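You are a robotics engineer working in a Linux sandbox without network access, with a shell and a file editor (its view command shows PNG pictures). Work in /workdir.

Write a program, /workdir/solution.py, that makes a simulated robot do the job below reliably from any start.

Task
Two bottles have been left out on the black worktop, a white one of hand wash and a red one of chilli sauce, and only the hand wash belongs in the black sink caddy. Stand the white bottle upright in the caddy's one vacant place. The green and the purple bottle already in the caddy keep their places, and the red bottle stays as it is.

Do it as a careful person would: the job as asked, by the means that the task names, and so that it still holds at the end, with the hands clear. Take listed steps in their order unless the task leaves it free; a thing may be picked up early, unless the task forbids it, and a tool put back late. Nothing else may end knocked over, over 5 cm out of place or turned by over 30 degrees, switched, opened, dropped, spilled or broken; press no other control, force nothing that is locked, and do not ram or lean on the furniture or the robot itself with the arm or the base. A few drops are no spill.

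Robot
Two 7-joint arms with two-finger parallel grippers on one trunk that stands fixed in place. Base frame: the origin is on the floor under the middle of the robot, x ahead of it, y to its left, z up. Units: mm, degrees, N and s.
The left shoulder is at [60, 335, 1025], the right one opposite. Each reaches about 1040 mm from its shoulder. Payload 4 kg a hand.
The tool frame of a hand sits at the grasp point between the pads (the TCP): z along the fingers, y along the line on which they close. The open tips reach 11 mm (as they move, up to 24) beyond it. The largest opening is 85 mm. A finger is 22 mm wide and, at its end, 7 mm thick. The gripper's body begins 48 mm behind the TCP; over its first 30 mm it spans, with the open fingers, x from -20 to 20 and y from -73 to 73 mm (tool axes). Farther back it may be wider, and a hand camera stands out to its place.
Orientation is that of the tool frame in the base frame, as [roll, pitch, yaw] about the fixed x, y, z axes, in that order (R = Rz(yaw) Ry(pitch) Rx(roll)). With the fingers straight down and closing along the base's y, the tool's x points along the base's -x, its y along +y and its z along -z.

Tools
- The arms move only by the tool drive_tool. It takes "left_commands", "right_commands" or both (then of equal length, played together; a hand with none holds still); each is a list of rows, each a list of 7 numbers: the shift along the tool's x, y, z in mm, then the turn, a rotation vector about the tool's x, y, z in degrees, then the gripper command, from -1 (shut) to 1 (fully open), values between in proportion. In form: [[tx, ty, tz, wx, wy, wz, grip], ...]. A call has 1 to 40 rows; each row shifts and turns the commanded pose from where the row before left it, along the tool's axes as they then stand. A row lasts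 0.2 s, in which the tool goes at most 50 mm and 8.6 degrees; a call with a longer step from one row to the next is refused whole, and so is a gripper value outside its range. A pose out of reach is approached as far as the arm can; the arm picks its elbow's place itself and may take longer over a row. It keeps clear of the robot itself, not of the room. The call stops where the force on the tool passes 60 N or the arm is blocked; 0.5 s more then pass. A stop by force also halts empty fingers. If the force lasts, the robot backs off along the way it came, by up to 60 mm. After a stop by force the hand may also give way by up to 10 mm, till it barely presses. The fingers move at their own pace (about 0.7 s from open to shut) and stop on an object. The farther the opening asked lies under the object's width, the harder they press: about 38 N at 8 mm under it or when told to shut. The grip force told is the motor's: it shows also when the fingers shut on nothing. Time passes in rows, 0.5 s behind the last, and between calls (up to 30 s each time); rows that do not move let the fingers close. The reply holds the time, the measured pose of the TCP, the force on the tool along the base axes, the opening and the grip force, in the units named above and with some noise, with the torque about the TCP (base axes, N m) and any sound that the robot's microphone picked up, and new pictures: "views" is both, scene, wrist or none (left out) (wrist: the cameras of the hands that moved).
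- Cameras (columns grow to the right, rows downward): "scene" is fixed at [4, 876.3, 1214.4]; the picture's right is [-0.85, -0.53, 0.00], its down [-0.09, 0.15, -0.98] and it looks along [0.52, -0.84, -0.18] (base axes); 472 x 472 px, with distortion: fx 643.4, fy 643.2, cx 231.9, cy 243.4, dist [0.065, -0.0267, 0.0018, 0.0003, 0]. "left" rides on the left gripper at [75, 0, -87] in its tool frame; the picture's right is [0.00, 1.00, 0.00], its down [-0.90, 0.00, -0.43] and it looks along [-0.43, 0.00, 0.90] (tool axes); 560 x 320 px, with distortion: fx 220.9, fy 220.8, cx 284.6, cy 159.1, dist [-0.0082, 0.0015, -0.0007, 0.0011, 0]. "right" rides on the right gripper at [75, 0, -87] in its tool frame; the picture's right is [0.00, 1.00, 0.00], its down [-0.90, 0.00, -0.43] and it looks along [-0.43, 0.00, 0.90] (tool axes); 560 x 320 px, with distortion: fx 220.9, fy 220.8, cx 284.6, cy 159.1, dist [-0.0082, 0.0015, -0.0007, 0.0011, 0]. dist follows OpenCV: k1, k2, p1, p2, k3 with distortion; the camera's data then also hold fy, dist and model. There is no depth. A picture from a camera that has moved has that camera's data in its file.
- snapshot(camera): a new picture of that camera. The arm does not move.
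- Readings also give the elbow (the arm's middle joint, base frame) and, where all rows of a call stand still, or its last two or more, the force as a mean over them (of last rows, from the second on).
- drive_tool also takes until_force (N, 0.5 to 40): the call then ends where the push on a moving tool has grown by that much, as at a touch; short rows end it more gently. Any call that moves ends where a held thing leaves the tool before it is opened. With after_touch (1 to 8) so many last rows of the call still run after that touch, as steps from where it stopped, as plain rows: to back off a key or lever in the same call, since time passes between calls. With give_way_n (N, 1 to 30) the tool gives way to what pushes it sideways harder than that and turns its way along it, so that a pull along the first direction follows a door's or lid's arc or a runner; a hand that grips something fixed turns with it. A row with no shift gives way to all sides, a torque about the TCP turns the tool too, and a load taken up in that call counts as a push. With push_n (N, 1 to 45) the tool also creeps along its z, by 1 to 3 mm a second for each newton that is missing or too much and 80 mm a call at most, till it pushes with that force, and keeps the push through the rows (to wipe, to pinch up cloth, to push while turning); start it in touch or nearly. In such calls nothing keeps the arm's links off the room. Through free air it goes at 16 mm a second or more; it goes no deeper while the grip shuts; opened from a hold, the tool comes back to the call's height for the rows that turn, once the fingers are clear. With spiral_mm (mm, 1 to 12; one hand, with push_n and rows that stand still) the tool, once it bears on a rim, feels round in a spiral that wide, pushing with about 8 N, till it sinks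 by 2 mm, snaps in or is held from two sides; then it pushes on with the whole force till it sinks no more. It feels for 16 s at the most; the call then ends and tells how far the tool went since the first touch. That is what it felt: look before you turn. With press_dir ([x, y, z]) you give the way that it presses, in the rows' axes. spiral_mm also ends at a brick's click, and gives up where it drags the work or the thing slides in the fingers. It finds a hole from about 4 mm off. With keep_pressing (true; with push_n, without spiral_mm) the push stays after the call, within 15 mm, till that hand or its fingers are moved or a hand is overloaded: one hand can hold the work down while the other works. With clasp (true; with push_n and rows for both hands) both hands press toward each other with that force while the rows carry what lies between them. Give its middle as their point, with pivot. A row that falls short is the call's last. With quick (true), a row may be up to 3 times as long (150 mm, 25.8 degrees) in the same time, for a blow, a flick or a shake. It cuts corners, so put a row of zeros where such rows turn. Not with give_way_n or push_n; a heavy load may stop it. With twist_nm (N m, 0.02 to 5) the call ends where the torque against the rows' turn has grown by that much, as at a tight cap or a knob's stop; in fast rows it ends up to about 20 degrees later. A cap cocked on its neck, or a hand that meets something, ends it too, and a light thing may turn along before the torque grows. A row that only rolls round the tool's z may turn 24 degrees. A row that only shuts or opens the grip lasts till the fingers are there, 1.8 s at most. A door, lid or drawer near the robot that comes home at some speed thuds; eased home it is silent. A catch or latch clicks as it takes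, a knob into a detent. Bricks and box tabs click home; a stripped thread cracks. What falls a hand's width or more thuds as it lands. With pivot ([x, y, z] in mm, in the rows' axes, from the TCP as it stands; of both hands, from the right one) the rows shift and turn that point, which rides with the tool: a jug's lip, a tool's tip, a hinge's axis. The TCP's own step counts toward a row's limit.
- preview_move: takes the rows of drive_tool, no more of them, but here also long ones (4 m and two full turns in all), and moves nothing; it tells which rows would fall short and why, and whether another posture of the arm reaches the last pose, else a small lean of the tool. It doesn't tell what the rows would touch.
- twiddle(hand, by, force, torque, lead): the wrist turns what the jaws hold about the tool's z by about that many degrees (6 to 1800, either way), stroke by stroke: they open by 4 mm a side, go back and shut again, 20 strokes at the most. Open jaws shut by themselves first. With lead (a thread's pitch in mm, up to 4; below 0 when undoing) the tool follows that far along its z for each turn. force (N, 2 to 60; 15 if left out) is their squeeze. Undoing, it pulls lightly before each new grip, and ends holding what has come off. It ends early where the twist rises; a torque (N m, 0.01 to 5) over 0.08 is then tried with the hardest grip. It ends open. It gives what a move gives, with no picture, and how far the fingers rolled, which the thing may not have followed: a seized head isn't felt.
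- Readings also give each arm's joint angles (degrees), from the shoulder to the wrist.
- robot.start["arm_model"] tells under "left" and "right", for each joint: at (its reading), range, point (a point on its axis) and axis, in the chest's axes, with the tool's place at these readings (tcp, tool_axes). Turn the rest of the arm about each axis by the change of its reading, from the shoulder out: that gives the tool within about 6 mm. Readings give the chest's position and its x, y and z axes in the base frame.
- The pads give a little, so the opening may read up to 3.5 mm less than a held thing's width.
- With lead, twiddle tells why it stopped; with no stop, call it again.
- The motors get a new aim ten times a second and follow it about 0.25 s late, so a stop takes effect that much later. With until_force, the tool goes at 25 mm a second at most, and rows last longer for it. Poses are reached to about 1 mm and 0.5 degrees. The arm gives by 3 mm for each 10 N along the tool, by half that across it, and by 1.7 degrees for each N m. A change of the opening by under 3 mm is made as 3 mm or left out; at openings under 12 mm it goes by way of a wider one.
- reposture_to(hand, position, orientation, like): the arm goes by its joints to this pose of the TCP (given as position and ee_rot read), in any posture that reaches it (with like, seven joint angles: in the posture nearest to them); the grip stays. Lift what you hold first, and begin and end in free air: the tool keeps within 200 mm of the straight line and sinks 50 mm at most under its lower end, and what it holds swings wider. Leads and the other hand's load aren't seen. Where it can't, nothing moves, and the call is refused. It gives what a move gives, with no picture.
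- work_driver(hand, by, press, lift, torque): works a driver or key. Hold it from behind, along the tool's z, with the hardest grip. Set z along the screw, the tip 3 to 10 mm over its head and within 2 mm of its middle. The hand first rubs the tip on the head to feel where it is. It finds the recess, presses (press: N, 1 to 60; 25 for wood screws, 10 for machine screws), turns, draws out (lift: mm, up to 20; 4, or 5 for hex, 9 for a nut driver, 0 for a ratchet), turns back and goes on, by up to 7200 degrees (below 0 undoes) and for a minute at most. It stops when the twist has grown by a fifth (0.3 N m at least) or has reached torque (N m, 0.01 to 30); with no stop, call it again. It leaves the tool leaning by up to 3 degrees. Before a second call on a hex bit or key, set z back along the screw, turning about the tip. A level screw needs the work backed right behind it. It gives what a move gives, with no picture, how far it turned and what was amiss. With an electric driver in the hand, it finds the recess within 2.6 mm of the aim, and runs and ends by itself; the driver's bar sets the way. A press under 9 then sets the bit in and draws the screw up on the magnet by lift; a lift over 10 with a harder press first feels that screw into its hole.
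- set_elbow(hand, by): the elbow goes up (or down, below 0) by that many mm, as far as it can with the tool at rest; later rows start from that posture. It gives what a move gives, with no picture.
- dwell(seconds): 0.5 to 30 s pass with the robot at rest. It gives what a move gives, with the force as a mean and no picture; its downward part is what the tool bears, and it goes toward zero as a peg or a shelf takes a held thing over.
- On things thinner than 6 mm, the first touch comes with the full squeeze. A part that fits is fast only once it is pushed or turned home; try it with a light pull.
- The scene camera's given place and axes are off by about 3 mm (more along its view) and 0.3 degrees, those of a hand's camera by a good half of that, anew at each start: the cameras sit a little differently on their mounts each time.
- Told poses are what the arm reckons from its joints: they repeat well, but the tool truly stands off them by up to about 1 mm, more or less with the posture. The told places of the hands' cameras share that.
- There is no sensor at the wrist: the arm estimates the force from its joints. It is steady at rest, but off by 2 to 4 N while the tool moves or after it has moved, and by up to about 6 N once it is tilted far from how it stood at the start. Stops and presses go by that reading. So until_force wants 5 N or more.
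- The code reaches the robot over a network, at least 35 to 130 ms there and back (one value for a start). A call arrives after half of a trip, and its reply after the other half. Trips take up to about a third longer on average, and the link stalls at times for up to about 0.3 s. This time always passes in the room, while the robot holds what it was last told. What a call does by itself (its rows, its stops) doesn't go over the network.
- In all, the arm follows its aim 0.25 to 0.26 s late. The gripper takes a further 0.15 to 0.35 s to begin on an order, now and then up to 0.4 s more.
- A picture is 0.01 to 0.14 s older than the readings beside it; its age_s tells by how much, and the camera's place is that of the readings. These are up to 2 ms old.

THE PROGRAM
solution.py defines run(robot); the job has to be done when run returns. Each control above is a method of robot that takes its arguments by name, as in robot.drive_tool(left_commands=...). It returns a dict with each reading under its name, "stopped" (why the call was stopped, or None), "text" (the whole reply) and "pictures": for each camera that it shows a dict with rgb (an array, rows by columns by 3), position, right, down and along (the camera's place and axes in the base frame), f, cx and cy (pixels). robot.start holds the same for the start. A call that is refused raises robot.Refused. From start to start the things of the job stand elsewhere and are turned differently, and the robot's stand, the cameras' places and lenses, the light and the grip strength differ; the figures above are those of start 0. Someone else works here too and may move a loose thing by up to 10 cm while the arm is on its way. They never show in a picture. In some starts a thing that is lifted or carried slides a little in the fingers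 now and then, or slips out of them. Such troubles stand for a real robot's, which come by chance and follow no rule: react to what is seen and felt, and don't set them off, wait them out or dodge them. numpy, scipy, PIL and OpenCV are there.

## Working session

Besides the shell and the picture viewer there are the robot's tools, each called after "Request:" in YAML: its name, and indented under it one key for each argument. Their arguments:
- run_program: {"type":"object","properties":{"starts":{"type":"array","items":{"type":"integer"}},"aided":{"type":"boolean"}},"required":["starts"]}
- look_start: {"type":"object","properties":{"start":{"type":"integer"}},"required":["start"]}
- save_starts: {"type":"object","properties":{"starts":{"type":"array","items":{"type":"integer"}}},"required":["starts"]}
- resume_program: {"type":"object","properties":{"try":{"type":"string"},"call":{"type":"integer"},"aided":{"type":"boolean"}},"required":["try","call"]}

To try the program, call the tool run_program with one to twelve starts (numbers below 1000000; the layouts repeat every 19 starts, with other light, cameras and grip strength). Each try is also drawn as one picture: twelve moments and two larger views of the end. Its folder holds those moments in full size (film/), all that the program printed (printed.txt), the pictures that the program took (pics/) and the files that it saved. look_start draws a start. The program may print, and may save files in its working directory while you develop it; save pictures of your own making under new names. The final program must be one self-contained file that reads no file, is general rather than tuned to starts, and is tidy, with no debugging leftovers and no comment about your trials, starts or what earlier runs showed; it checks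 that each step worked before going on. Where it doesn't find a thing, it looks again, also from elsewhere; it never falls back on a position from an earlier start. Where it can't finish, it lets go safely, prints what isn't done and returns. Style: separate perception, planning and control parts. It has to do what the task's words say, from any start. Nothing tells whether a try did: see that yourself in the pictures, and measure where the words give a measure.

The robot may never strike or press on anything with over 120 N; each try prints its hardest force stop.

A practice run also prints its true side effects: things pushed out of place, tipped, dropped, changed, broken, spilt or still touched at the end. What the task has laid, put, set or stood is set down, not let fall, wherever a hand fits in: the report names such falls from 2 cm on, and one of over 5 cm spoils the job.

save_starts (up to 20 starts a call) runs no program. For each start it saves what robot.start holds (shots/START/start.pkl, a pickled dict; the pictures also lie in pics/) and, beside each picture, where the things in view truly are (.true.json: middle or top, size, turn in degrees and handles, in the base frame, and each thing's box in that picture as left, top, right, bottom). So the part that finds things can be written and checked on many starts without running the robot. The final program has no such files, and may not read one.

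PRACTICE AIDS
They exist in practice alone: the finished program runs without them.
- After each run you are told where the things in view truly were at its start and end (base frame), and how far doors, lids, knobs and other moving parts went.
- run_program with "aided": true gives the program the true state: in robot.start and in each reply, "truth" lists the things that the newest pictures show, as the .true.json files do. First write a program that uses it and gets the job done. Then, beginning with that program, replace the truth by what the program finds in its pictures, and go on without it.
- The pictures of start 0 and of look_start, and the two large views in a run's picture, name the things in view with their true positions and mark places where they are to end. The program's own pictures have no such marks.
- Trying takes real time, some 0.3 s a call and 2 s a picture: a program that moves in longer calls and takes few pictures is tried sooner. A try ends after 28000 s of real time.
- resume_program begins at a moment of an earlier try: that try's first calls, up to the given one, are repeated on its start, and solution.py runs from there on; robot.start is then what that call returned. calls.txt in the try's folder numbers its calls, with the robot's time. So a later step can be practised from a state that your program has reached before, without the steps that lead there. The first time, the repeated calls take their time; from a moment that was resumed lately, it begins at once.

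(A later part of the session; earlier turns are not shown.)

```bash
cd /workdir && wc -l src/*.py && cat src/a_models.py src/b_perception.py
```

```text
  267 src/a_models.py
  348 src/b_perception.py
  272 src/c_planning.py
  305 src/d_control.py
 1192 total
"""Stand the white hand wash bottle in the vacant place of the sink caddy.

The left hand takes the bottle by its cap, leaning so that its camera rides on
top. The right hand stays back and lends its camera as a second viewpoint.
Units are mm, degrees and N, in the robot's base frame.
"""
from dataclasses import dataclass, replace
from functools import cached_property, lru_cache
from itertools import islice, product

import cv2
import numpy as np
from scipy.optimize import least_squares
from scipy.spatial.transform import Rotation

# ======================================================================
# Models: poses, the things on the worktop and the hand
# ======================================================================

UP = np.array([0.0, 0.0, 1.0])
WORKTOP_Z = 820.0
CADDY_FLOOR_Z = WORKTOP_Z + 4.0
CADDY_RIM_Z = WORKTOP_Z + 125.0
CADDY_HALF_SIZE = np.array([135.0, 85.0])  # at the rim, outside
CADDY_CORNER = 26.0
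CADDY_TAPER = 11.0  # how far the walls draw in toward the floor
CADDY_WALL = 4.0

SHOULDER = np.array([60.0, 335.0, 1025.0])
UPPER_ARM, FOREARM, WRIST_TO_TCP = 421.0, 314.0, 309.0
FULL_GAP = 85.0


def norm(vectors):
    return np.linalg.norm(vectors, axis=-1)


def unit(vectors):
    return vectors / np.maximum(norm(vectors), 1e-9)[..., None]


def angle_between(a, b):
    return np.degrees(np.arccos(np.clip(a @ b, -1.0, 1.0)))


def direction(tilt, heading):
    """Unit vector that leans from straight up by tilt toward heading."""
    tilt, heading = np.radians(tilt), np.radians(heading)
    return np.array([np.sin(tilt) * np.cos(heading), np.sin(tilt) * np.sin(heading), np.cos(tilt)])


def spokes(axis, count):
    """Unit vectors spread evenly round an axis, the first as near to straight down as can be."""
    first = unit(np.cross(axis, np.cross(axis, UP + [1e-4, 0.0, 0.0])))
    angles = np.linspace(0.0, 2 * np.pi, count, endpoint=False)[:, None]
    return np.cos(angles) * first + np.sin(angles) * np.cross(axis, first)


def turn_onto(a, b):
    """Smallest rotation that takes the direction a to b."""
    return Rotation.align_vectors(b, a)[0].as_matrix()


@dataclass(frozen=True)
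class Pose:
    """Place of a TCP and its tool axes (the columns of axes)."""
    position: np.ndarray
    axes: np.ndarray

    @staticmethod
    def leaning(position, tilt, heading):
        """Fingers tilted from straight down toward heading, with the camera on top."""
        x, z = direction(90 - tilt, heading), direction(180 - tilt, heading)
        return Pose(np.array(position, float), np.column_stack([x, np.cross(z, x), z]))

    def shifted(self, shift):
        return Pose(self.position + shift, self.axes)

    def backed(self, distance):
        return self.shifted(-distance * self.axes[:, 2])

    def at_height(self, z):
        return self.shifted((z - self.position[2]) * UP)

    def turn_to(self, other):
        """Rotation vector in degrees, about the tool's own axes."""
        return Rotation.from_matrix(self.axes.T @ other.axes).as_rotvec(degrees=True)

    def steps_to(self, other, shift, turn):
        """Poses on the straight way to other, at most shift and turn apart."""
        way, swing = other.position - self.position, self.turn_to(other)
        count = max(1, int(np.ceil(max(norm(way) / shift, norm(swing) / turn))))
        shares = np.arange(1, count + 1)[:, None] / count
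        turns = Rotation.from_rotvec(shares * swing, degrees=True).as_matrix()
        return [Pose(self.position + share * way, self.axes @ part) for share, part in zip(shares, turns)]


@dataclass(frozen=True)
class Shape:
    """A kind of bottle: its colour, the heights at which that shows, and its
    body and cap as convex outlines of (height, radius)."""
    colour: str
    marks: tuple
    body: tuple
    cap: tuple

    @property
    def height(self):
        return self.cap[-1][0]

    def radius(self, heights):
        return np.interp(heights, *np.transpose(self.body + self.cap))


HAND_WASH = Shape("white", (12, 40, 70, 100, 130, 160),
                  ((0, 23), (5, 26), (85, 26), (98, 24.8), (112, 22), (132, 17.5), (148, 14.3)),
                  ((149, 16.6), (170, 16.6)))
CLEANER = Shape("lilac", (30, 70, 105, 228, 236, 244),
                ((0, 30), (6, 34), (200, 34), (216, 32.5), (226, 30), (246, 22), (263, 15)),
                ((264, 17), (285, 17)))
DISH_SOAP = Shape("green", (30, 65, 95, 208, 216, 224),
                  ((0, 36), (6, 40), (172, 40), (188, 38.5), (204, 34), (223, 25), (243, 15)),
                  ((244, 17), (265, 17)))
CHILLI_SAUCE = Shape("red or violet", (15, 40, 65, 90, 100, 172),
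                     ((0, 25), (6, 29), (110, 29), (125, 26), (154, 14)),
                     ((155, 17), (186, 17)))
PUMP_SWEEP = Shape("white", (), ((0, 62),), ((22, 62),))  # the room that the soap's spout may take
PUMP_HEIGHT = 292.0


@dataclass(frozen=True)
class Bottle:
    shape: Shape
    foot: np.ndarray
    axis: np.ndarray

    @property
    def tilt(self):
        return angle_between(self.axis, UP)

    @property
    def middle(self):
        return self.at(self.shape.height / 2)

    def at(self, height):
        return self.foot + np.multiply.outer(height, self.axis)

    def shifted(self, shift):
        return Bottle(self.shape, self.foot + shift, self.axis)

    def offset_from(self, other):
        """How far foot or top lie from those of other, whichever is more."""
        ends = np.array([0.0, self.shape.height])
        return norm(self.at(ends) - other.at(ends)).max()

    def carried(self, start, end):
        """Where it comes to be when the hand that holds it goes from start to end."""
        turn = end.axes @ start.axes.T
        return Bottle(self.shape, end.position + turn @ (self.foot - start.position), turn @ self.axis)

    def hulls(self):
        """Surface points of the body and of the cap."""
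        ring = spokes(self.axis, 32)
        return [np.vstack([self.at(height) + radius * ring for height, radius in part])
                for part in (self.shape.body, self.shape.cap)]

    def spheres(self):
        heights = np.linspace(20.0, self.shape.height - 12.0, 8)
        return self.at(heights), self.shape.radius(heights) + 1.0

    def distance(self, points):
        """Distance of points from its surface, below zero inside."""
        height = (points - self.foot) @ self.axis
        beside = norm(points - self.at(height)) - self.shape.radius(height)
        beyond = np.maximum(-height, height - self.shape.height)
        return box_distance(beside, beyond)


def box_distance(a, b):
    """Signed distance from a corner, given the signed distances from its two faces."""
    return np.hypot(np.maximum(a, 0), np.maximum(b, 0)) + np.minimum(np.maximum(a, b), 0)


@dataclass(frozen=True)
class Caddy:
    centre: np.ndarray  # x, y
    yaw: float

    @property
    def axes(self):
        """Rows: along its length, and across it away from the kitchen wall."""
        along = direction(90, self.yaw)[:2]
        across = np.array([-along[1], along[0]])
        return np.array([along, across * np.sign(across @ (SHOULDER[:2] - self.centre))])

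    def local(self, points):
        return (points[..., :2] - self.centre) @ self.axes.T

    def outside(self, points):
        """Level distance from the middle of its walls, below zero within them."""
        depth = np.clip((CADDY_RIM_Z - points[..., 2]) / (CADDY_RIM_Z - WORKTOP_Z), 0, 1)
        past = np.abs(self.local(points)) - (CADDY_HALF_SIZE - CADDY_CORNER)
        return box_distance(past[..., 0], past[..., 1]) - CADDY_CORNER + CADDY_WALL / 2 + CADDY_TAPER * depth

    def distance(self, points):
        return box_distance(np.abs(self.outside(points)) - CADDY_WALL / 2, points[..., 2] - CADDY_RIM_Z)

    def rim(self):
        """Points along the middle of the rim."""
        inner = CADDY_HALF_SIZE - CADDY_CORNER
        angles = np.linspace(0, np.pi / 2, 6)
        arc = inner + (CADDY_CORNER - CADDY_WALL / 2) * np.column_stack([np.cos(angles), np.sin(angles)])
        end = np.linspace([arc[0, 0], 3.0], arc[0], 10, endpoint=False)
        side = np.linspace([5.0, arc[-1, 1]], arc[-1], 11, endpoint=False)
        quarter = np.vstack([end, arc, side])
        flat = np.vstack([quarter * signs for signs in product((1, -1), repeat=2)]) @ self.axes + self.centre
        return np.column_stack([flat, np.full(len(flat), CADDY_RIM_Z)])


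@dataclass(frozen=True)
class Room:
    """All that the hand and its load have to keep clear of."""
    caddy: Caddy
    cleaner: Bottle
    soap: Bottle
    sauce: Bottle | None
    hand_wash: Bottle | None = None  # counts only while the hand is on its way to it

    @property
    def bottles(self):
        return [bottle for bottle in (self.cleaner, self.soap, self.sauce, self.hand_wash) if bottle]

    def distance(self, points):
        """Distance from the bottles, the caddy and the wall that it stands against."""
        things = [*self.bottles, Bottle(PUMP_SWEEP, self.soap.at(PUMP_HEIGHT), UP), self.caddy]
        wall = self.caddy.local(points)[..., 1] + CADDY_HALF_SIZE[1] + 24.0
        return np.min([wall] + [thing.distance(points) for thing in things], axis=0)

    def floor_under(self, points):
        return np.where(self.caddy.outside(points) < 0, CADDY_FLOOR_Z, WORKTOP_Z)


@lru_cache(maxsize=None)
def hand_spheres(gap):
    """Centres (tool frame) and radii of spheres that fill a hand up to its wrist joint."""
    half, tip = gap / 2, 24.0 - 13.0 * (gap / FULL_GAP) ** 2
    rows = []
    for side in (1, -1):
        rows += [(x, side * (half + 4), tip - back, 5) for x in (-7, 0, 7) for back in (4, 12, 20, 28, 36)]
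        rows += [(x, side * (half + 12), tip - 44, 11) for x in (-5, 5)]
        rows += [(x, side * (half + 18), tip - 60, 14) for x in (-6, 6)]
        rows += [(x, side * (half / 2 + 13), (tip - 120) / 2, 13) for x in (-7, 7)]
        rows += [(0, side * (half / 2 + 32), -76, 20), (0, side * 28, -72, 20)]
        rows += [(x, side * 11, -62, 14) for x in (-7, 7)]
        rows += [(54, side * 26, -162, 22)]
    rows += [(0, 0, -102, 40), (0, 0, -130, 43), (80, 0, -98, 25), (55, 0, -112, 18), (54, 0, -162, 22)]
    rows += [(0, 0, z, 48) for z in np.linspace(-160, -WRIST_TO_TCP, 6)]
    table = np.array(rows, float)
    return table[:, :3], table[:, 3]


def arm_spheres(pose, gap):
    """Spheres of a hand in the base frame."""
    centres, radii = hand_spheres(round(gap))
    return centres @ pose.axes.T + pose.position, radii


# ======================================================================
# Perception: pictures in, places of things out
# ======================================================================

SEARCH_X = (330.0, 1020.0)  # the part of the worktop within the arm's reach
SEARCH_Y = (-330.0, 380.0)


class View:
    """One picture with its camera; what the robot's hands cover is masked out."""

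    def __init__(self, picture, hands):
        self.position = np.array(picture["position"], float)
        self.axes = np.array([picture["right"], picture["down"], picture["along"]], float)
        self.focal = np.array([picture["f"], picture.get("fy", picture["f"])], float)
        self.centre = np.array([picture["cx"], picture["cy"]], float)
        self.dist = np.array(picture.get("dist", np.zeros(5)), float)
        self.rgb = np.array(picture["rgb"], np.float32)
        self.covered = self._cover(hands)

    def _cover(self, hands):
        height, width = self.rgb.shape[:2]
        pixels = np.dstack(np.meshgrid(np.arange(0, width, 2), np.arange(0, height, 2))) + 0.5
        rays = unit(np.dstack([(pixels - self.centre) / self.focal, np.ones(pixels.shape[:2])])) @ self.axes
        covered = np.zeros(pixels.shape[:2], bool)
        for centres, radii in hands:
            for offset, radius in zip(centres - self.position, radii + 1.0):
                if norm(offset) > radius + 18.0:  # nearer spheres are the camera's own mount
                    covered |= rays @ offset > np.sqrt(offset @ offset - radius ** 2)
        return cv2.resize(covered.astype(np.uint8), (width, height), interpolation=cv2.INTER_NEAREST) > 0

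    def _masked(self, image):
        return np.where(self.covered, np.nan, image).astype(np.float32)

    @cached_property
    def balanced(self):
        """The picture without its colour cast, scaled so that white things come out near 1."""
        smooth = cv2.GaussianBlur(self.rgb, (0, 0), 0.7)
        pixels = smooth[~self.covered]
        low, high = pixels.min(axis=1), pixels.max(axis=1)
        greys = pixels[(low > 50) & (high < 240) & (low > 0.7 * high)]
        cast = np.median(greys / greys.mean(axis=1, keepdims=True), axis=0) if len(greys) > 200 else 1.0
        return smooth / cast / np.clip(np.percentile(low, 99), 150, 250)

    @cached_property
    def brightness(self):
        return self._masked(self.balanced.mean(axis=2))

    @cached_property
    def colours(self):
        """For each colour, how much each pixel looks like it, from 0 to 1."""
        red, green, blue = np.moveaxis(self.balanced, 2, 0)
        top, low = self.balanced.max(axis=2) + 0.02, self.balanced.min(axis=2)
        purplish = (0.4 * red + 0.6 * blue - green) / top
        sauce = ramp((red - np.maximum(green, blue)) / top, 0.35, 0.55) * ramp(top, 0.15, 0.3)
        maps = {"white": ramp(low, 0.25, 0.6) * ramp(low / top, 0.6, 0.8),
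                "lilac": ramp(np.minimum(purplish, (blue - green) / top), 0.05, 0.11) * ramp(top, 0.25, 0.4),
                "green": ramp((green - np.maximum(red, blue)) / top, 0.12, 0.3) * ramp(top, 0.12, 0.25),
                "red or violet": np.maximum(sauce, ramp(purplish, 0.08, 0.18) * ramp(top, 0.08, 0.16))}
        return {name: self._masked(cv2.GaussianBlur(image, (0, 0), 1.0)) for name, image in maps.items()}

    @cached_property
    def ridges(self):
        """Thin, faint light lines on a dark ground, such as the caddy's rim, from 0 to 1."""
        grey = cv2.GaussianBlur(self.balanced.mean(axis=2), (0, 0), 0.7)
        lines = cv2.morphologyEx(grey, cv2.MORPH_TOPHAT, cv2.getStructuringElement(cv2.MORPH_ELLIPSE, (7, 7)))
        return self._masked(cv2.GaussianBlur(ramp(lines, 0.01, 0.06) * ramp(grey, 0.6, 0.45), (0, 0), 0.8))

    def zoom(self, bottle):
        """How many times larger than at arm's length a bottle near the camera shows."""
        return max(1.0, 330.0 / norm(bottle.at(np.array([0.0, bottle.shape.height])) - self.position).min())

    def project(self, points):
        """Pixels of points; those far outside the field of view are sent off the picture."""
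        local = (points - self.position) @ self.axes.T
        depth = np.maximum(local[..., 2], 1.0)
        x, y = np.clip(local[..., 0] / depth, -3, 3), np.clip(local[..., 1] / depth, -3, 3)
        k1, k2, p1, p2, k3 = self.dist
        r2 = np.minimum(x * x + y * y, 3.0)
        gain = 1 + r2 * (k1 + r2 * (k2 + r2 * k3))
        bent = np.stack([x * gain + 2 * p1 * x * y + p2 * (r2 + 2 * x * x),
                         y * gain + 2 * p2 * x * y + p1 * (r2 + 2 * y * y)], axis=-1)
        return bent * self.focal + self.centre


def ramp(values, zero, one):
    return np.clip((values - zero) / (one - zero), 0.0, 1.0)


def sample(image, pixels):
    """Image values at pixels; NaN outside the picture and under the hands."""
    flat = pixels.reshape(-1, 2).astype(np.float32)
    padded = np.zeros((len(flat) // 1024 + 1, 1024, 2), np.float32)
    padded.reshape(-1, 2)[:len(flat)] = flat
    values = cv2.remap(image, padded, None, cv2.INTER_LINEAR, borderMode=cv2.BORDER_CONSTANT, borderValue=np.nan)
    return values.ravel()[:len(flat)].reshape(pixels.shape[:-1])


def hidden(points, view, caddy, bottles):
    """Which points the caddy's walls or the given bottles hide from a view."""
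    sight = unit(view.position - points)[:, None]
    rays = points[:, None] + sight * np.arange(2.0, 330.0, 6.0)[:, None]
    found = np.zeros(len(points), bool)
    for bottle in bottles:
        found |= bottle.distance(rays).min(axis=1) < 2.0
    if caddy is not None:
        outside = np.where(rays[..., 2] < CADDY_RIM_Z + 4.0, caddy.outside(rays), np.nan)
        found |= (outside > -4.0).any(axis=1) & (outside < 4.0).any(axis=1)
    return found


def colour_match(shape, feet, axes, view):
    """For each trial pose, by how much the bottle's colour shows more within its outline
    than just outside it (-1 to 1; what the view doesn't show counts as 0)."""
    heights = np.array(shape.marks, float)
    radii = shape.radius(heights)[:, None]
    centres = feet[:, None] + axes[:, None] * heights[:, None]
    sight = unit(centres.mean(axis=1) - view.position)
    side = unit(np.cross(axes, sight))[:, None]
    lengthwise = np.cross(sight, side[:, 0])[:, None]
    slant = np.abs((axes * sight).sum(axis=1))[:, None, None]
    inner = [centres + share * radii * side for share in (-0.65, 0.0, 0.65)]
    outer = [centres + sign * (radii + 7.0) * side for sign in (-1, 1)]
    for sign, height in ((-1, 0.0), (1, shape.height)):
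        reach = sign * (slant * shape.radius(height) + 7.0)
        outer += [(feet + height * axes)[:, None] + reach * lengthwise + share * side for share in (-8, 8)]
    means = [np.nan_to_num(sample(view.colours[shape.colour], view.project(np.hstack(points))), nan=0.5).mean(axis=1)
             for points in (inner, outer)]
    return means[0] - means[1]


def likely_poses(shape, feet, axes, views, count):
    """The best matching of the trial poses, well apart from each other, with their scores."""
    shown = sum(sample(view.colours[shape.colour], view.project(feet + axes * height)) > 0.2
                for view in views for height in (shape.marks[2], shape.marks[-2]))
    feet, axes = feet[shown > 0], axes[shown > 0]
    scores = sum(colour_match(shape, feet, axes, view) for view in views) if len(feet) else np.zeros(0)
    found = []
    while len(found) < count and len(scores) and scores.max() > 0:
        best = scores.argmax()
        found.append((Bottle(shape, feet[best], axes[best]), scores[best]))
        apart = np.maximum(norm(feet - feet[best]), norm(feet - feet[best] + shape.height * (axes - axes[best])))
        scores = np.where(apart < 25.0, 0.0, scores)
    return found


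def grid(x_range, y_range, step):
    xs, ys = (np.arange(low, high + step / 2, step) for low, high in (x_range, y_range))
    return np.dstack(np.meshgrid(xs, ys)).reshape(-1, 2)


def standing(places, z):
    """Feet and axes of upright trial poses."""
    return np.column_stack([places, np.broadcast_to(z, len(places))]), np.tile(UP, (len(places), 1))


def outline(bottle, view):
    """Surface points that form the bottle's outline in a view, with outward normals in the picture."""
    parts = []
    for points in bottle.hulls():
        pixels = view.project(points).astype(np.float32)
        order = cv2.convexHull(pixels, returnPoints=False).ravel()
        parts.append((points[order], pixels[order]))
    all_points, all_normals = [np.zeros((0, 3))], [np.zeros((0, 2))]
    for (points, pixels), (_, other) in zip(parts, parts[::-1]):
        edges = np.roll(pixels, -1, axis=0) - pixels
        run = np.concatenate([[0.0], np.cumsum(norm(edges))])
        stops = np.arange(0.0, run[-1], max(3.0, run[-1] / 70))
        index = np.searchsorted(run, stops, side="right") - 1
        share = ((stops - run[index]) / (run[index + 1] - run[index]))[:, None]
        keep = np.array([cv2.pointPolygonTest(other, tuple(map(float, pixel)), True) < -0.5
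                         for pixel in pixels[index] + share * edges[index]], bool)
        all_points.append((points[index] + share * (np.roll(points, -1, axis=0) - points)[index])[keep])
        all_normals.append((unit(edges[index])[:, ::-1] * [1, -1])[keep])
    return np.vstack(all_points), np.vstack(all_normals)


def edges_near(bottle, view, reach, caddy, others):
    """For the outline points in sight: the points, their normals, how many pixels farther out
    the best step from light to dark lies, and whether that step is a clear one."""
    points, normals = outline(bottle, view)
    offsets = np.arange(-reach - 1.0, reach + 1.1, 0.5)
    levels = sample(view.brightness, view.project(points)[:, None] + normals[:, None] * offsets[:, None])
    seen = ~np.isnan(levels).any(axis=1) & ~hidden(points, view, caddy, others)
    steps = (levels[:, :-4] - levels[:, 4:])[seen]
    offsets = offsets[2:-2]
    best = (steps * (1 - 0.3 * (offsets / reach) ** 2)).argmax(axis=1)
    clear = (steps.max(axis=1, initial=0.0) > 0.05) & (best > 0) & (best < len(offsets) - 1)
    around = np.clip(best[:, None] + [-1, 0, 1], 0, len(offsets) - 1)
    before, peak, after = np.take_along_axis(steps, around, axis=1).T
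    fine = np.clip(0.5 * (before - after) / np.minimum(before - 2 * peak + after, -1e-6), -1, 1)
    return points[seen], normals[seen], offsets[best] + 0.5 * fine, clear


def fit_outline(guess, views, caddy, others, slack):
    """Fit a bottle's outline to the edges in the views. slack is how far (mm, degrees) its
    height and its tilt may be expected to differ from the guess."""
    sideways = spokes(guess.axis, 4)[:2]
    spread = np.array([20.0, 20.0, slack[0], slack[1], slack[1]])

    def posed(change):
        axis = unit(guess.axis + np.radians(change[3:]) @ sideways)
        return Bottle(guess.shape, guess.middle + change[:3] - axis * guess.shape.height / 2, axis)

    change = np.zeros(5)
    for reach in (7.0, 5.0, 3.0, 3.0):
        bottle, matches = posed(change), []
        for view in views:
            points, normals, offsets, clear = edges_near(bottle, view, reach * view.zoom(bottle), caddy, others)
            goals = (view.project(points) * normals).sum(axis=1) + offsets
            matches.append((view, points[clear] - bottle.middle, normals[clear], goals[clear]))
        reaches = np.concatenate([np.full(len(goals), reach * view.zoom(bottle)) for view, _, _, goals in matches])

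        def misfit(trial):
            moved = posed(trial)
            turn = turn_onto(bottle.axis, moved.axis)
            errors = np.concatenate([(view.project(moved.middle + arms @ turn.T) * normals).sum(axis=1) - goals
                                     for view, arms, normals, goals in matches])
            softened = errors / np.sqrt(1 + (4 * errors / reaches) ** 2)
            return np.concatenate([softened, 2.0 * trial / spread])

        change = least_squares(misfit, change, x_scale=spread, max_nfev=6).x
    return posed(change)


def outline_hits(bottle, views, caddy, others):
    """For each view: which of the bottle's outline points in sight have an edge."""
    hits = []
    for view in views:
        tolerance = 1.6 * np.sqrt(view.zoom(bottle))
        _, _, offsets, clear = edges_near(bottle, view, 2.2 * tolerance, caddy, others)
        hits.append(clear & (np.abs(offsets) < tolerance))
    return hits


def outline_support(bottle, views, caddy, others):
    """For each view that shows enough of the bottle: the share of its outline that has an edge."""
    return np.array([found.mean() for found in outline_hits(bottle, views, caddy, others) if len(found) >= 14])


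def find_standing(shape, views, places, floor_z):
    """An upright bottle found by its colour near one of the places, or None."""
    coarse = likely_poses(shape, *standing(places, floor_z), views, 1)
    if not coarse or coarse[0][1] < 0.35:
        return None
    near = grid((-8, 8), (-8, 8), 2.0) + coarse[0][0].foot[:2]
    return likely_poses(shape, *standing(near, floor_z), views, 1)[0][0]


def find_sauce(views, caddy, known=None):
    """The red bottle, or None; a known one is kept unless the views show it clearly elsewhere."""
    places = grid(SEARCH_X, SEARCH_Y, 7.0)
    beside_caddy = caddy.outside(standing(places, WORKTOP_Z)[0]) > 25.0
    found = find_standing(CHILLI_SAUCE, views, places[beside_caddy], WORKTOP_Z)
    if found is None or known is None:
        return found or known
    scores = sum(colour_match(CHILLI_SAUCE, *standing(np.array([found.foot, known.foot])[:, :2], WORKTOP_Z), view)
                 for view in views)
    return found if scores[0] > scores[1] + 0.35 else known


def find_caddy_bottles(views):
    """The purple and the green bottle, or None."""
    soap = find_standing(DISH_SOAP, views, grid(SEARCH_X, SEARCH_Y, 7.0), CADDY_FLOOR_Z)
    if soap is None:
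        return None
    around = grid((-200, 200), (-200, 200), 6.0)
    neighbours = around[(norm(around) > 55.0) & (norm(around) < 200.0)] + soap.foot[:2]
    cleaner = find_standing(CLEANER, views, neighbours, CADDY_FLOOR_Z)
    if cleaner is None:
        return None
    cleaner = fit_outline(cleaner, views, None, [], (0.5, 0.1))
    soap = fit_outline(soap, views, None, [cleaner], (0.5, 0.1))
    borne_out = outline_support(cleaner, views, None, [soap]).max(initial=0.0) > 0.6
    return (cleaner, soap) if borne_out else None


def find_caddy(views, cleaner, soap):
    """The caddy round the two bottles, found by its rim, or None."""
    row = soap.foot - cleaner.foot
    best = Caddy((soap.foot + cleaner.foot)[:2] / 2, np.degrees(np.arctan2(row[1], row[0])))
    score = 0.0
    for spans, step, yaws in (((60, 36), 3.0, np.arange(-12, 12.1, 1.5)), ((4, 4), 0.5, np.arange(-1.5, 1.6, 0.5))):
        shifts = grid((-spans[0], spans[0]), (-spans[1], spans[1]), step) @ best.axes
        trials = []
        for yaw in best.yaw + yaws:
            rim = Caddy(best.centre, yaw).rim()
            rims = rim + np.pad(shifts, ((0, 0), (0, 1)))[:, None]
            values = np.hstack([sample(view.ridges, view.project(rims[:, ~hidden(rim, view, None, [cleaner, soap])]))
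                                for view in views])
            scores = np.nansum(values, axis=1) / np.maximum((~np.isnan(values)).sum(axis=1), 100)
            trials.append((scores.max(), Caddy(best.centre + shifts[scores.argmax()], yaw)))
        score, best = max(trials, key=lambda trial: trial[0])
    holds_both = all(best.outside(bottle.foot) < -bottle.shape.radius(50.0) + 6.0 for bottle in (cleaner, soap))
    return best if holds_both and score > 0.25 else None


def resting_poses(places, directions, room):
    """Feet and axes of hand wash bottles that have their middles over the places and rest on the floor there."""
    floor = room.floor_under(standing(places, CADDY_FLOOR_Z)[0])
    feet, axes = [], []
    for axis in directions:
        middles = standing(places, floor + HAND_WASH.height / 2 * axis[2] + HAND_WASH.radius(50.0) * norm(axis[:2]))[0]
        free = room.distance(middles) > 12.0
        feet.append(middles[free] - HAND_WASH.height / 2 * axis)
        axes.append(np.tile(axis, (free.sum(), 1)))
    return np.vstack(feet), np.vstack(axes)


def confirm(guess, views, room, slack):
    """The hand wash bottle fitted from a guess and how well the views bear it out (0 if they don't)."""
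    bottle = fit_outline(guess, views, room.caddy, room.bottles, slack)
    shares = outline_support(bottle, views, room.caddy, room.bottles)
    centres, radii = bottle.spheres()
    fits_in = (room.distance(centres) - radii).min() > -10.0
    if not fits_in or len(shares) == 0 or shares.max() < 0.7 or shares.mean() < 0.55:
        return bottle, 0.0
    return bottle, shares.sum()


def find_hand_wash(views, room):
    """The white bottle, whether it stands, lies or leans, or None."""
    lying = [direction(90, heading) for heading in range(0, 360, 10)]
    leaning = [direction(tilt, heading) for tilt in (12, 25, 38, 52, 66) for heading in np.arange(0, 360, 600 / tilt)]
    for directions, step, slack in (([UP], 5.0, (3.0, 3.0)), (lying, 9.0, (3.0, 3.0)), (leaning, 10.0, (10.0, 15.0))):
        trials = resting_poses(grid(SEARCH_X, SEARCH_Y, step), directions, room)
        results = [confirm(guess, views, room, slack) for guess, _ in likely_poses(HAND_WASH, *trials, views, 4)]
        bottle, support = max(results, key=lambda result: result[1], default=(None, 0.0))
        if support > 1.3:
            return bottle
    return None


def find_held(expected, pose, views, room):
    """The bottle in the fingers of a hand at this pose, or None. It may have slid from where it
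    is expected, or swung about the line on which the fingers close."""
    best, most = None, 12.0
    for swing, slide in [(0, 0), (0, 15), *product((10, -10, 22, -22, 36, -36, 52, -52), (5,))]:
        turn = Rotation.from_rotvec(swing * pose.axes[:, 1], degrees=True).as_matrix()
        guess = expected.shifted(-slide * expected.axis).carried(pose, Pose(pose.position, turn @ pose.axes))
        bottle = fit_outline(guess, views, room.caddy, room.bottles, (10.0, 4.0))
        hits = outline_hits(bottle, views, room.caddy, room.bottles)
        evidence = sum(found.sum() - 0.5 * (~found).sum() for found in hits)
        if evidence > most and bottle.distance(pose.position) < 5.0:
            best, most = bottle, 1.1 * evidence + 3.0  # a larger swing has to fit clearly better
    return best
```

```bash
cd /workdir && cat src/c_planning.py
```

```text
# ======================================================================
# Planning: where the bottle goes, how it is held and which way the hand takes
# ======================================================================

GOOD_ROOM = 30.0  # more room than this round the hand earns a pose nothing
WAY_ROOM = 20.0  # kept on the way, where its ends allow that
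STANDOFF = 80.0  # the hand closes in on the bottle, and leaves it, from this far back
HOVER = 40.0  # a carried bottle stays this high: more than it can slide in the fingers
UPRIGHT = 5.0  # degrees of tilt within which a bottle counts as standing


@dataclass(frozen=True)
class Hold:
    """A way to hold the bottle."""
    height: float  # of the TCP on the bottle's axis
    tilts: tuple  # angles between fingers and axis, best first
    back: float = 0.0  # how far the TCP stays short of the axis
    play: float = 12.5  # between each open finger and the bottle
    least_room: float = 6.0  # between the hand and anything else

    @property
    def width(self):
        return 2 * HAND_WASH.radius(self.height)

    @property
    def gap(self):
        return self.width + 2 * self.play


BY_CAP = Hold(151.0, (55, 45, 65, 35, 25, 75, 85, 15, 95, 105))
BY_SHOULDER = Hold(130.0, (55, 45, 65, 35, 25, 75, 85))
BY_TIP = Hold(161.0, (45, 55, 35, 65, 25, 75, 15, 85, 5, 95, 105), back=9.0)
BY_BODY = [Hold(height, (75, 85, 65, 55, 95, 45, 105, 115)) for height in (72.0, 95.0, 40.0)]


@dataclass(frozen=True)
class Plan:
    bottle: Bottle
    goal: Bottle
    hold: Hold
    approach: list  # of poses; ends at the standoff before the grasp
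    grasp: Pose
    lift: np.ndarray  # first shift with the bottle
    carry: list  # of poses; ends above the place
    place: Pose

    @property
    def poses(self):
        return [*self.approach, self.grasp, self.grasp.shifted(self.lift), *self.carry,
                self.place, self.place.backed(STANDOFF)]


def vacant_place(room):
    """The bottle standing where the caddy has most room for it, or None."""
    caddy = room.caddy
    across = np.mean([caddy.local(bottle.foot)[1] for bottle in (room.cleaner, room.soap)]) / 2
    along = np.arange(-110.0, 111.0)
    feet, _ = standing(caddy.centre + np.column_stack([along, np.full(len(along), across)]) @ caddy.axes,
                       CADDY_FLOOR_Z)
    spare = room.distance(feet + 10.0 * UP) - HAND_WASH.radius(10.0)
    return Bottle(HAND_WASH, feet[spare.argmax()], UP) if spare.max() > 4.0 else None


def stands_in(bottle, place, room):
    return bottle.tilt < UPRIGHT and room.caddy.outside(bottle.foot) < 0 and norm(bottle.foot - place.foot) < 25.0


def settled(bottle, room):
    """A bottle that was seen nearly upright or nearly flat on a floor, set exactly so."""
    floor = room.floor_under(bottle.middle)
    if bottle.tilt < UPRIGHT and abs(bottle.foot[2] - floor) < 8.0:
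        return Bottle(HAND_WASH, np.append(bottle.at(BY_CAP.height)[:2], floor), UP)
    level = floor + HAND_WASH.radius(50.0)
    if abs(bottle.tilt - 90.0) < UPRIGHT and abs(bottle.middle[2] - level) < 8.0:
        axis = unit(bottle.axis * [1, 1, 0])
        return Bottle(HAND_WASH, np.append(bottle.middle[:2], level) - HAND_WASH.height / 2 * axis, axis)
    return bottle


def clearance(poses, gap, room, load=None):
    """For each pose, the room between the left hand and the things around it; below zero where
    it would touch the worktop or be out of reach. load: spheres that ride along (tool frame)."""
    positions, axes = np.array([pose.position for pose in poses]), np.array([pose.axes for pose in poses])
    local, radii = hand_spheres(round(gap))
    if load is not None:
        local, radii = np.vstack([local, load[0]]), np.append(radii, load[1])
    wrists = positions - WRIST_TO_TCP * axes[:, :, 2]
    forearms = wrists[:, None] + unit(elbows(wrists) - wrists)[:, None] * np.array([[70.0], [150.0]])
    centres = np.hstack([positions[:, None] + np.einsum("pij,sj->psi", axes, local), forearms])
    radii = np.append(radii, [55.0, 65.0])
    span = norm(wrists - SHOULDER)
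    possible = ((centres[..., 2] - radii).min(axis=1) > WORKTOP_Z + 4.0) & (span > 270.0) & (span < 720.0)
    return np.where(possible, (room.distance(centres) - radii).min(axis=1), -100.0)


def elbows(wrists):
    """Where the elbow is, when raised, for these places of the wrist."""
    span, toward = norm(wrists - SHOULDER)[:, None], unit(wrists - SHOULDER)
    along = np.clip((UPPER_ARM ** 2 - FOREARM ** 2 + span ** 2) / (2 * span), -UPPER_ARM, UPPER_ARM)
    return SHOULDER + along * toward + np.sqrt(UPPER_ARM ** 2 - along ** 2) * unit(UP - toward * toward[:, 2:])


def awkwardness(pose):
    """Degrees by which a pose differs from the easy one that leans away from the shoulder."""
    outward = pose.position - SHOULDER
    return norm(pose.turn_to(Pose.leaning(pose.position, 55, np.degrees(np.arctan2(outward[1], outward[0])))))


def hover_height(bottle, room):
    """How far to lift a bottle so that it hangs free of the worktop and of the caddy beside it."""
    centres, radii = bottle.spheres()
    if (room.caddy.outside(centres) - radii).min() > 8.0:
        return HOVER
    return CADDY_RIM_Z + HOVER - min(hull[:, 2].min() for hull in bottle.hulls())


def ranked(poses, bottle, hold, room):
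    """Those poses at a bottle that the hand can come to, close in, leave and lift from, best first."""
    lift = hover_height(bottle, room) * UP
    rooms = np.minimum(clearance(poses, hold.gap, room), clearance(poses, hold.width, room))
    costs = {}
    for index in np.flatnonzero(rooms > hold.least_room):
        pose = poses[index]
        stages = [stage for share in (0.2, 0.5, 1.0)
                  for stage in (pose.backed(share * STANDOFF), pose.shifted(share * lift))]
        spare = min(rooms[index], clearance(stages, hold.gap, room).min())
        if spare > hold.least_room:
            costs[index] = 0.2 * awkwardness(pose) - min(spare, GOOD_ROOM)
    return [poses[index] for index in sorted(costs, key=costs.get)]


def grasps(bottle, hold, tilt, room):
    """Poses round the bottle that hold it in this way, with the camera on either side, best first.
    Over a lying bottle they stay a little back, to keep the fingertips off the worktop."""
    cos, sin = np.cos(np.radians(tilt)), np.sin(np.radians(tilt))
    poses = []
    for side in (1, -1):
        ring = []
        for spoke in spokes(bottle.axis, 36):
            x, z = side * (cos * spoke + sin * bottle.axis), sin * spoke - cos * bottle.axis
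            pose = Pose(bottle.at(hold.height), np.column_stack([x, np.cross(z, x), z]))
            ring.append(pose.backed(max(hold.back, 6.0 if bottle.tilt > 75.0 else 0.0)))
        centres, radii = arm_spheres(ring[0], hold.gap)
        if (bottle.distance(centres) - radii).min() > 1.0:
            poses += ring
    return ranked(poses, bottle, hold, room) if poses else []


def placing(pose, bottle, goal, spin=0.0):
    """The pose of the hand that brings the bottle it holds to the goal, turned by spin about its axis."""
    turn = Rotation.from_rotvec(spin * goal.axis, degrees=True).as_matrix() @ turn_onto(bottle.axis, goal.axis)
    return Pose(goal.foot + turn @ (pose.position - bottle.foot), turn @ pose.axes)


def placing_like(place, pose, bottle, goal):
    """Of the poses that bring the held bottle to the goal, the one that is turned most like place."""
    unspun = placing(pose, bottle, goal)
    turn = Rotation.from_matrix(place.axes @ unspun.axes.T).as_quat()
    return placing(pose, bottle, goal, 2 * np.degrees(np.arctan2(turn[:3] @ goal.axis, turn[3])))


def placings(pose, bottle, goal, hold, room):
    return ranked([placing(pose, bottle, goal, spin) for spin in range(0, 360, 10)], goal, hold, room)


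def load_spheres(pose, bottle):
    """The held bottle as spheres in the tool frame, with some room for it to slide."""
    centres, radii = bottle.spheres()
    centres = np.vstack([centres, bottle.at(8.0)])
    return (centres - pose.position) @ pose.axes, np.append(radii, radii[0])


def first_lift(grasp, bottle, hold, room):
    """The shift that lifts the bottle: straight up, or slanting away from what it would brush."""
    def spare(shift):
        stages = [grasp.shifted(share * shift) for share in (0.6, 0.8, 1.0)]
        return min(clearance(stages, hold.width, room, load_spheres(grasp, bottle)).min(), 12.0)

    up = hover_height(bottle, room) * UP
    return max([up, *(up + 25.0 * spokes(UP, 8))], key=spare)


def route(start, end, gap, room, load=None):
    """The shortest of a few ways from start to end that leaves good room, else the one that
    leaves most; None if all are too tight."""
    def length(way):
        return norm(np.diff([pose.position for pose in way], axis=0)).sum()

    levels = max(start.position[2], end.position[2]) + np.array([0.0, 60.0, 160.0])
    outward = 90.0 * np.append(room.caddy.axes[1], 0.0)
    firsts = [start] + [via.at_height(z) for via in [start, *start.steps_to(end, 45.0, 360.0)[:3]] for z in levels]
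    lasts = [end, end.shifted(70.0 * UP)] + [end.at_height(z) for z in levels]
    ways = [[start, first, last.shifted(out * outward), last, end]
            for first, last, out in product(firsts, lasts, (0, 1))]
    wanted = min(WAY_ROOM, clearance([start, end], gap, room, load).min() - 2.0)
    best_room, best_way = max(min(wanted, 6.0), 0.0), None
    for way in sorted(ways, key=length):
        legs = [(a, b) for a, b in zip(way, way[1:]) if norm(b.position - a.position) + norm(a.turn_to(b)) > 0.1]
        poses = [pose for a, b in legs for pose in a.steps_to(b, 15.0, 6.0)]
        spare = clearance([*poses, end], gap, room, load).min()
        if spare > best_room:
            best_room, best_way = spare, [b for _, b in legs] or [end]
            if spare > wanted:
                break
    return best_way


def worktop_spots(bottle, room, trodden):
    """Free places on the worktop near a bottle, roomiest first. They lie between places where
    things were seen to rest, so that there is worktop under them."""
    ends = [room.caddy.centre + [side * 110.0, 60.0] @ room.caddy.axes for side in (-1, 1)]
    anchors = [min(ends, key=lambda end: norm(end - SHOULDER[:2])), *trodden]
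    anchors += [] if room.sauce is None else [room.sauce.foot[:2]]
    here = bottle.middle[:2]
    places = np.array([here + share * ((a + b) / 2 - here)
                       for a, b in product(anchors, repeat=2) for share in (0.3, 0.6, 0.9)])
    feet, _ = standing(places, WORKTOP_Z)
    spare = np.where(room.caddy.outside(feet) > 0, room.distance(feet + 100.0 * UP), 0.0)
    spots = []
    for index in np.argsort(0.1 * norm(places - here) - np.minimum(spare, 130.0)):
        if spare[index] > 60.0 and all(norm(feet[index] - spot) > 45.0 for spot in spots):
            spots.append(feet[index])
    return spots[:3]


def aims(bottle, place, room, trodden):
    """Pairs of holds and goals, in the order in which they are worth trying: straight into the
    caddy, else stood on the worktop, else laid there so that it can be stood up next."""
    spots = worktop_spots(bottle, room, trodden)
    axes = sorted((direction(90, heading) for heading in range(0, 360, 30)),
                  key=lambda axis: abs(angle_between(axis, unit(SHOULDER - bottle.middle)) - 75.0))[:4]
    stood = [Bottle(HAND_WASH, spot, UP) for spot in spots]
    laid = [Bottle(HAND_WASH, spot + HAND_WASH.radius(50.0) * UP - HAND_WASH.height / 2 * axis, axis)
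            for spot in spots for axis in axes if bottle.tilt > 25.0]
    laid = [goal for goal in laid if (room.distance(goal.spheres()[0]) - goal.spheres()[1]).min() > 20.0]
    yield [BY_CAP, BY_SHOULDER], [place]
    for goals in (stood, laid):
        yield [*BY_BODY, BY_SHOULDER, BY_CAP, BY_TIP], [goal for goal in goals if goal.offset_from(bottle) > 40.0]


def plans(start, bottle, place, room, trodden):
    """Plans that bring the bottle into the caddy or a step nearer to that, best first.
    Those that need the hand in a tight spot come last."""
    for tight, (holds, goals) in product((False, True), aims(bottle, place, room, trodden)):
        for hold in (replace(hold, play=7.0, least_room=0.0) if tight else hold for hold in holds):
            for tilt in hold.tilts if goals else ():
                for grasp in grasps(bottle, hold, tilt, room)[:2]:
                    yield from islice(plans_with(start, bottle, goals, hold, grasp, room), 2)


def plans_with(start, bottle, goals, hold, grasp, room):
    """Plans for one grasp, one for each goal that it serves."""
    approach = None
    for goal in goals:
        for place in placings(grasp, bottle, goal, hold, room)[:2]:
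            approach = approach or route(start, grasp.backed(STANDOFF), hold.gap, replace(room, hand_wash=bottle))
            if approach is None:
                return
            lift = first_lift(grasp, bottle, hold, room)
            above = place.shifted(hover_height(goal, room) * UP)
            carry = route(grasp.shifted(lift), above, hold.width, room, load_spheres(grasp, bottle))
            if carry is not None:
                yield Plan(bottle, goal, hold, approach, grasp, lift, carry, place)
                break


def slide_room(place, goal):
    """How far the bottle can still slide before it is out of the fingers."""
    held_at = (place.position - goal.foot) @ goal.axis
    return np.clip(HAND_WASH.height + 15.0 - held_at, 10.0, HOVER - 5.0)
```

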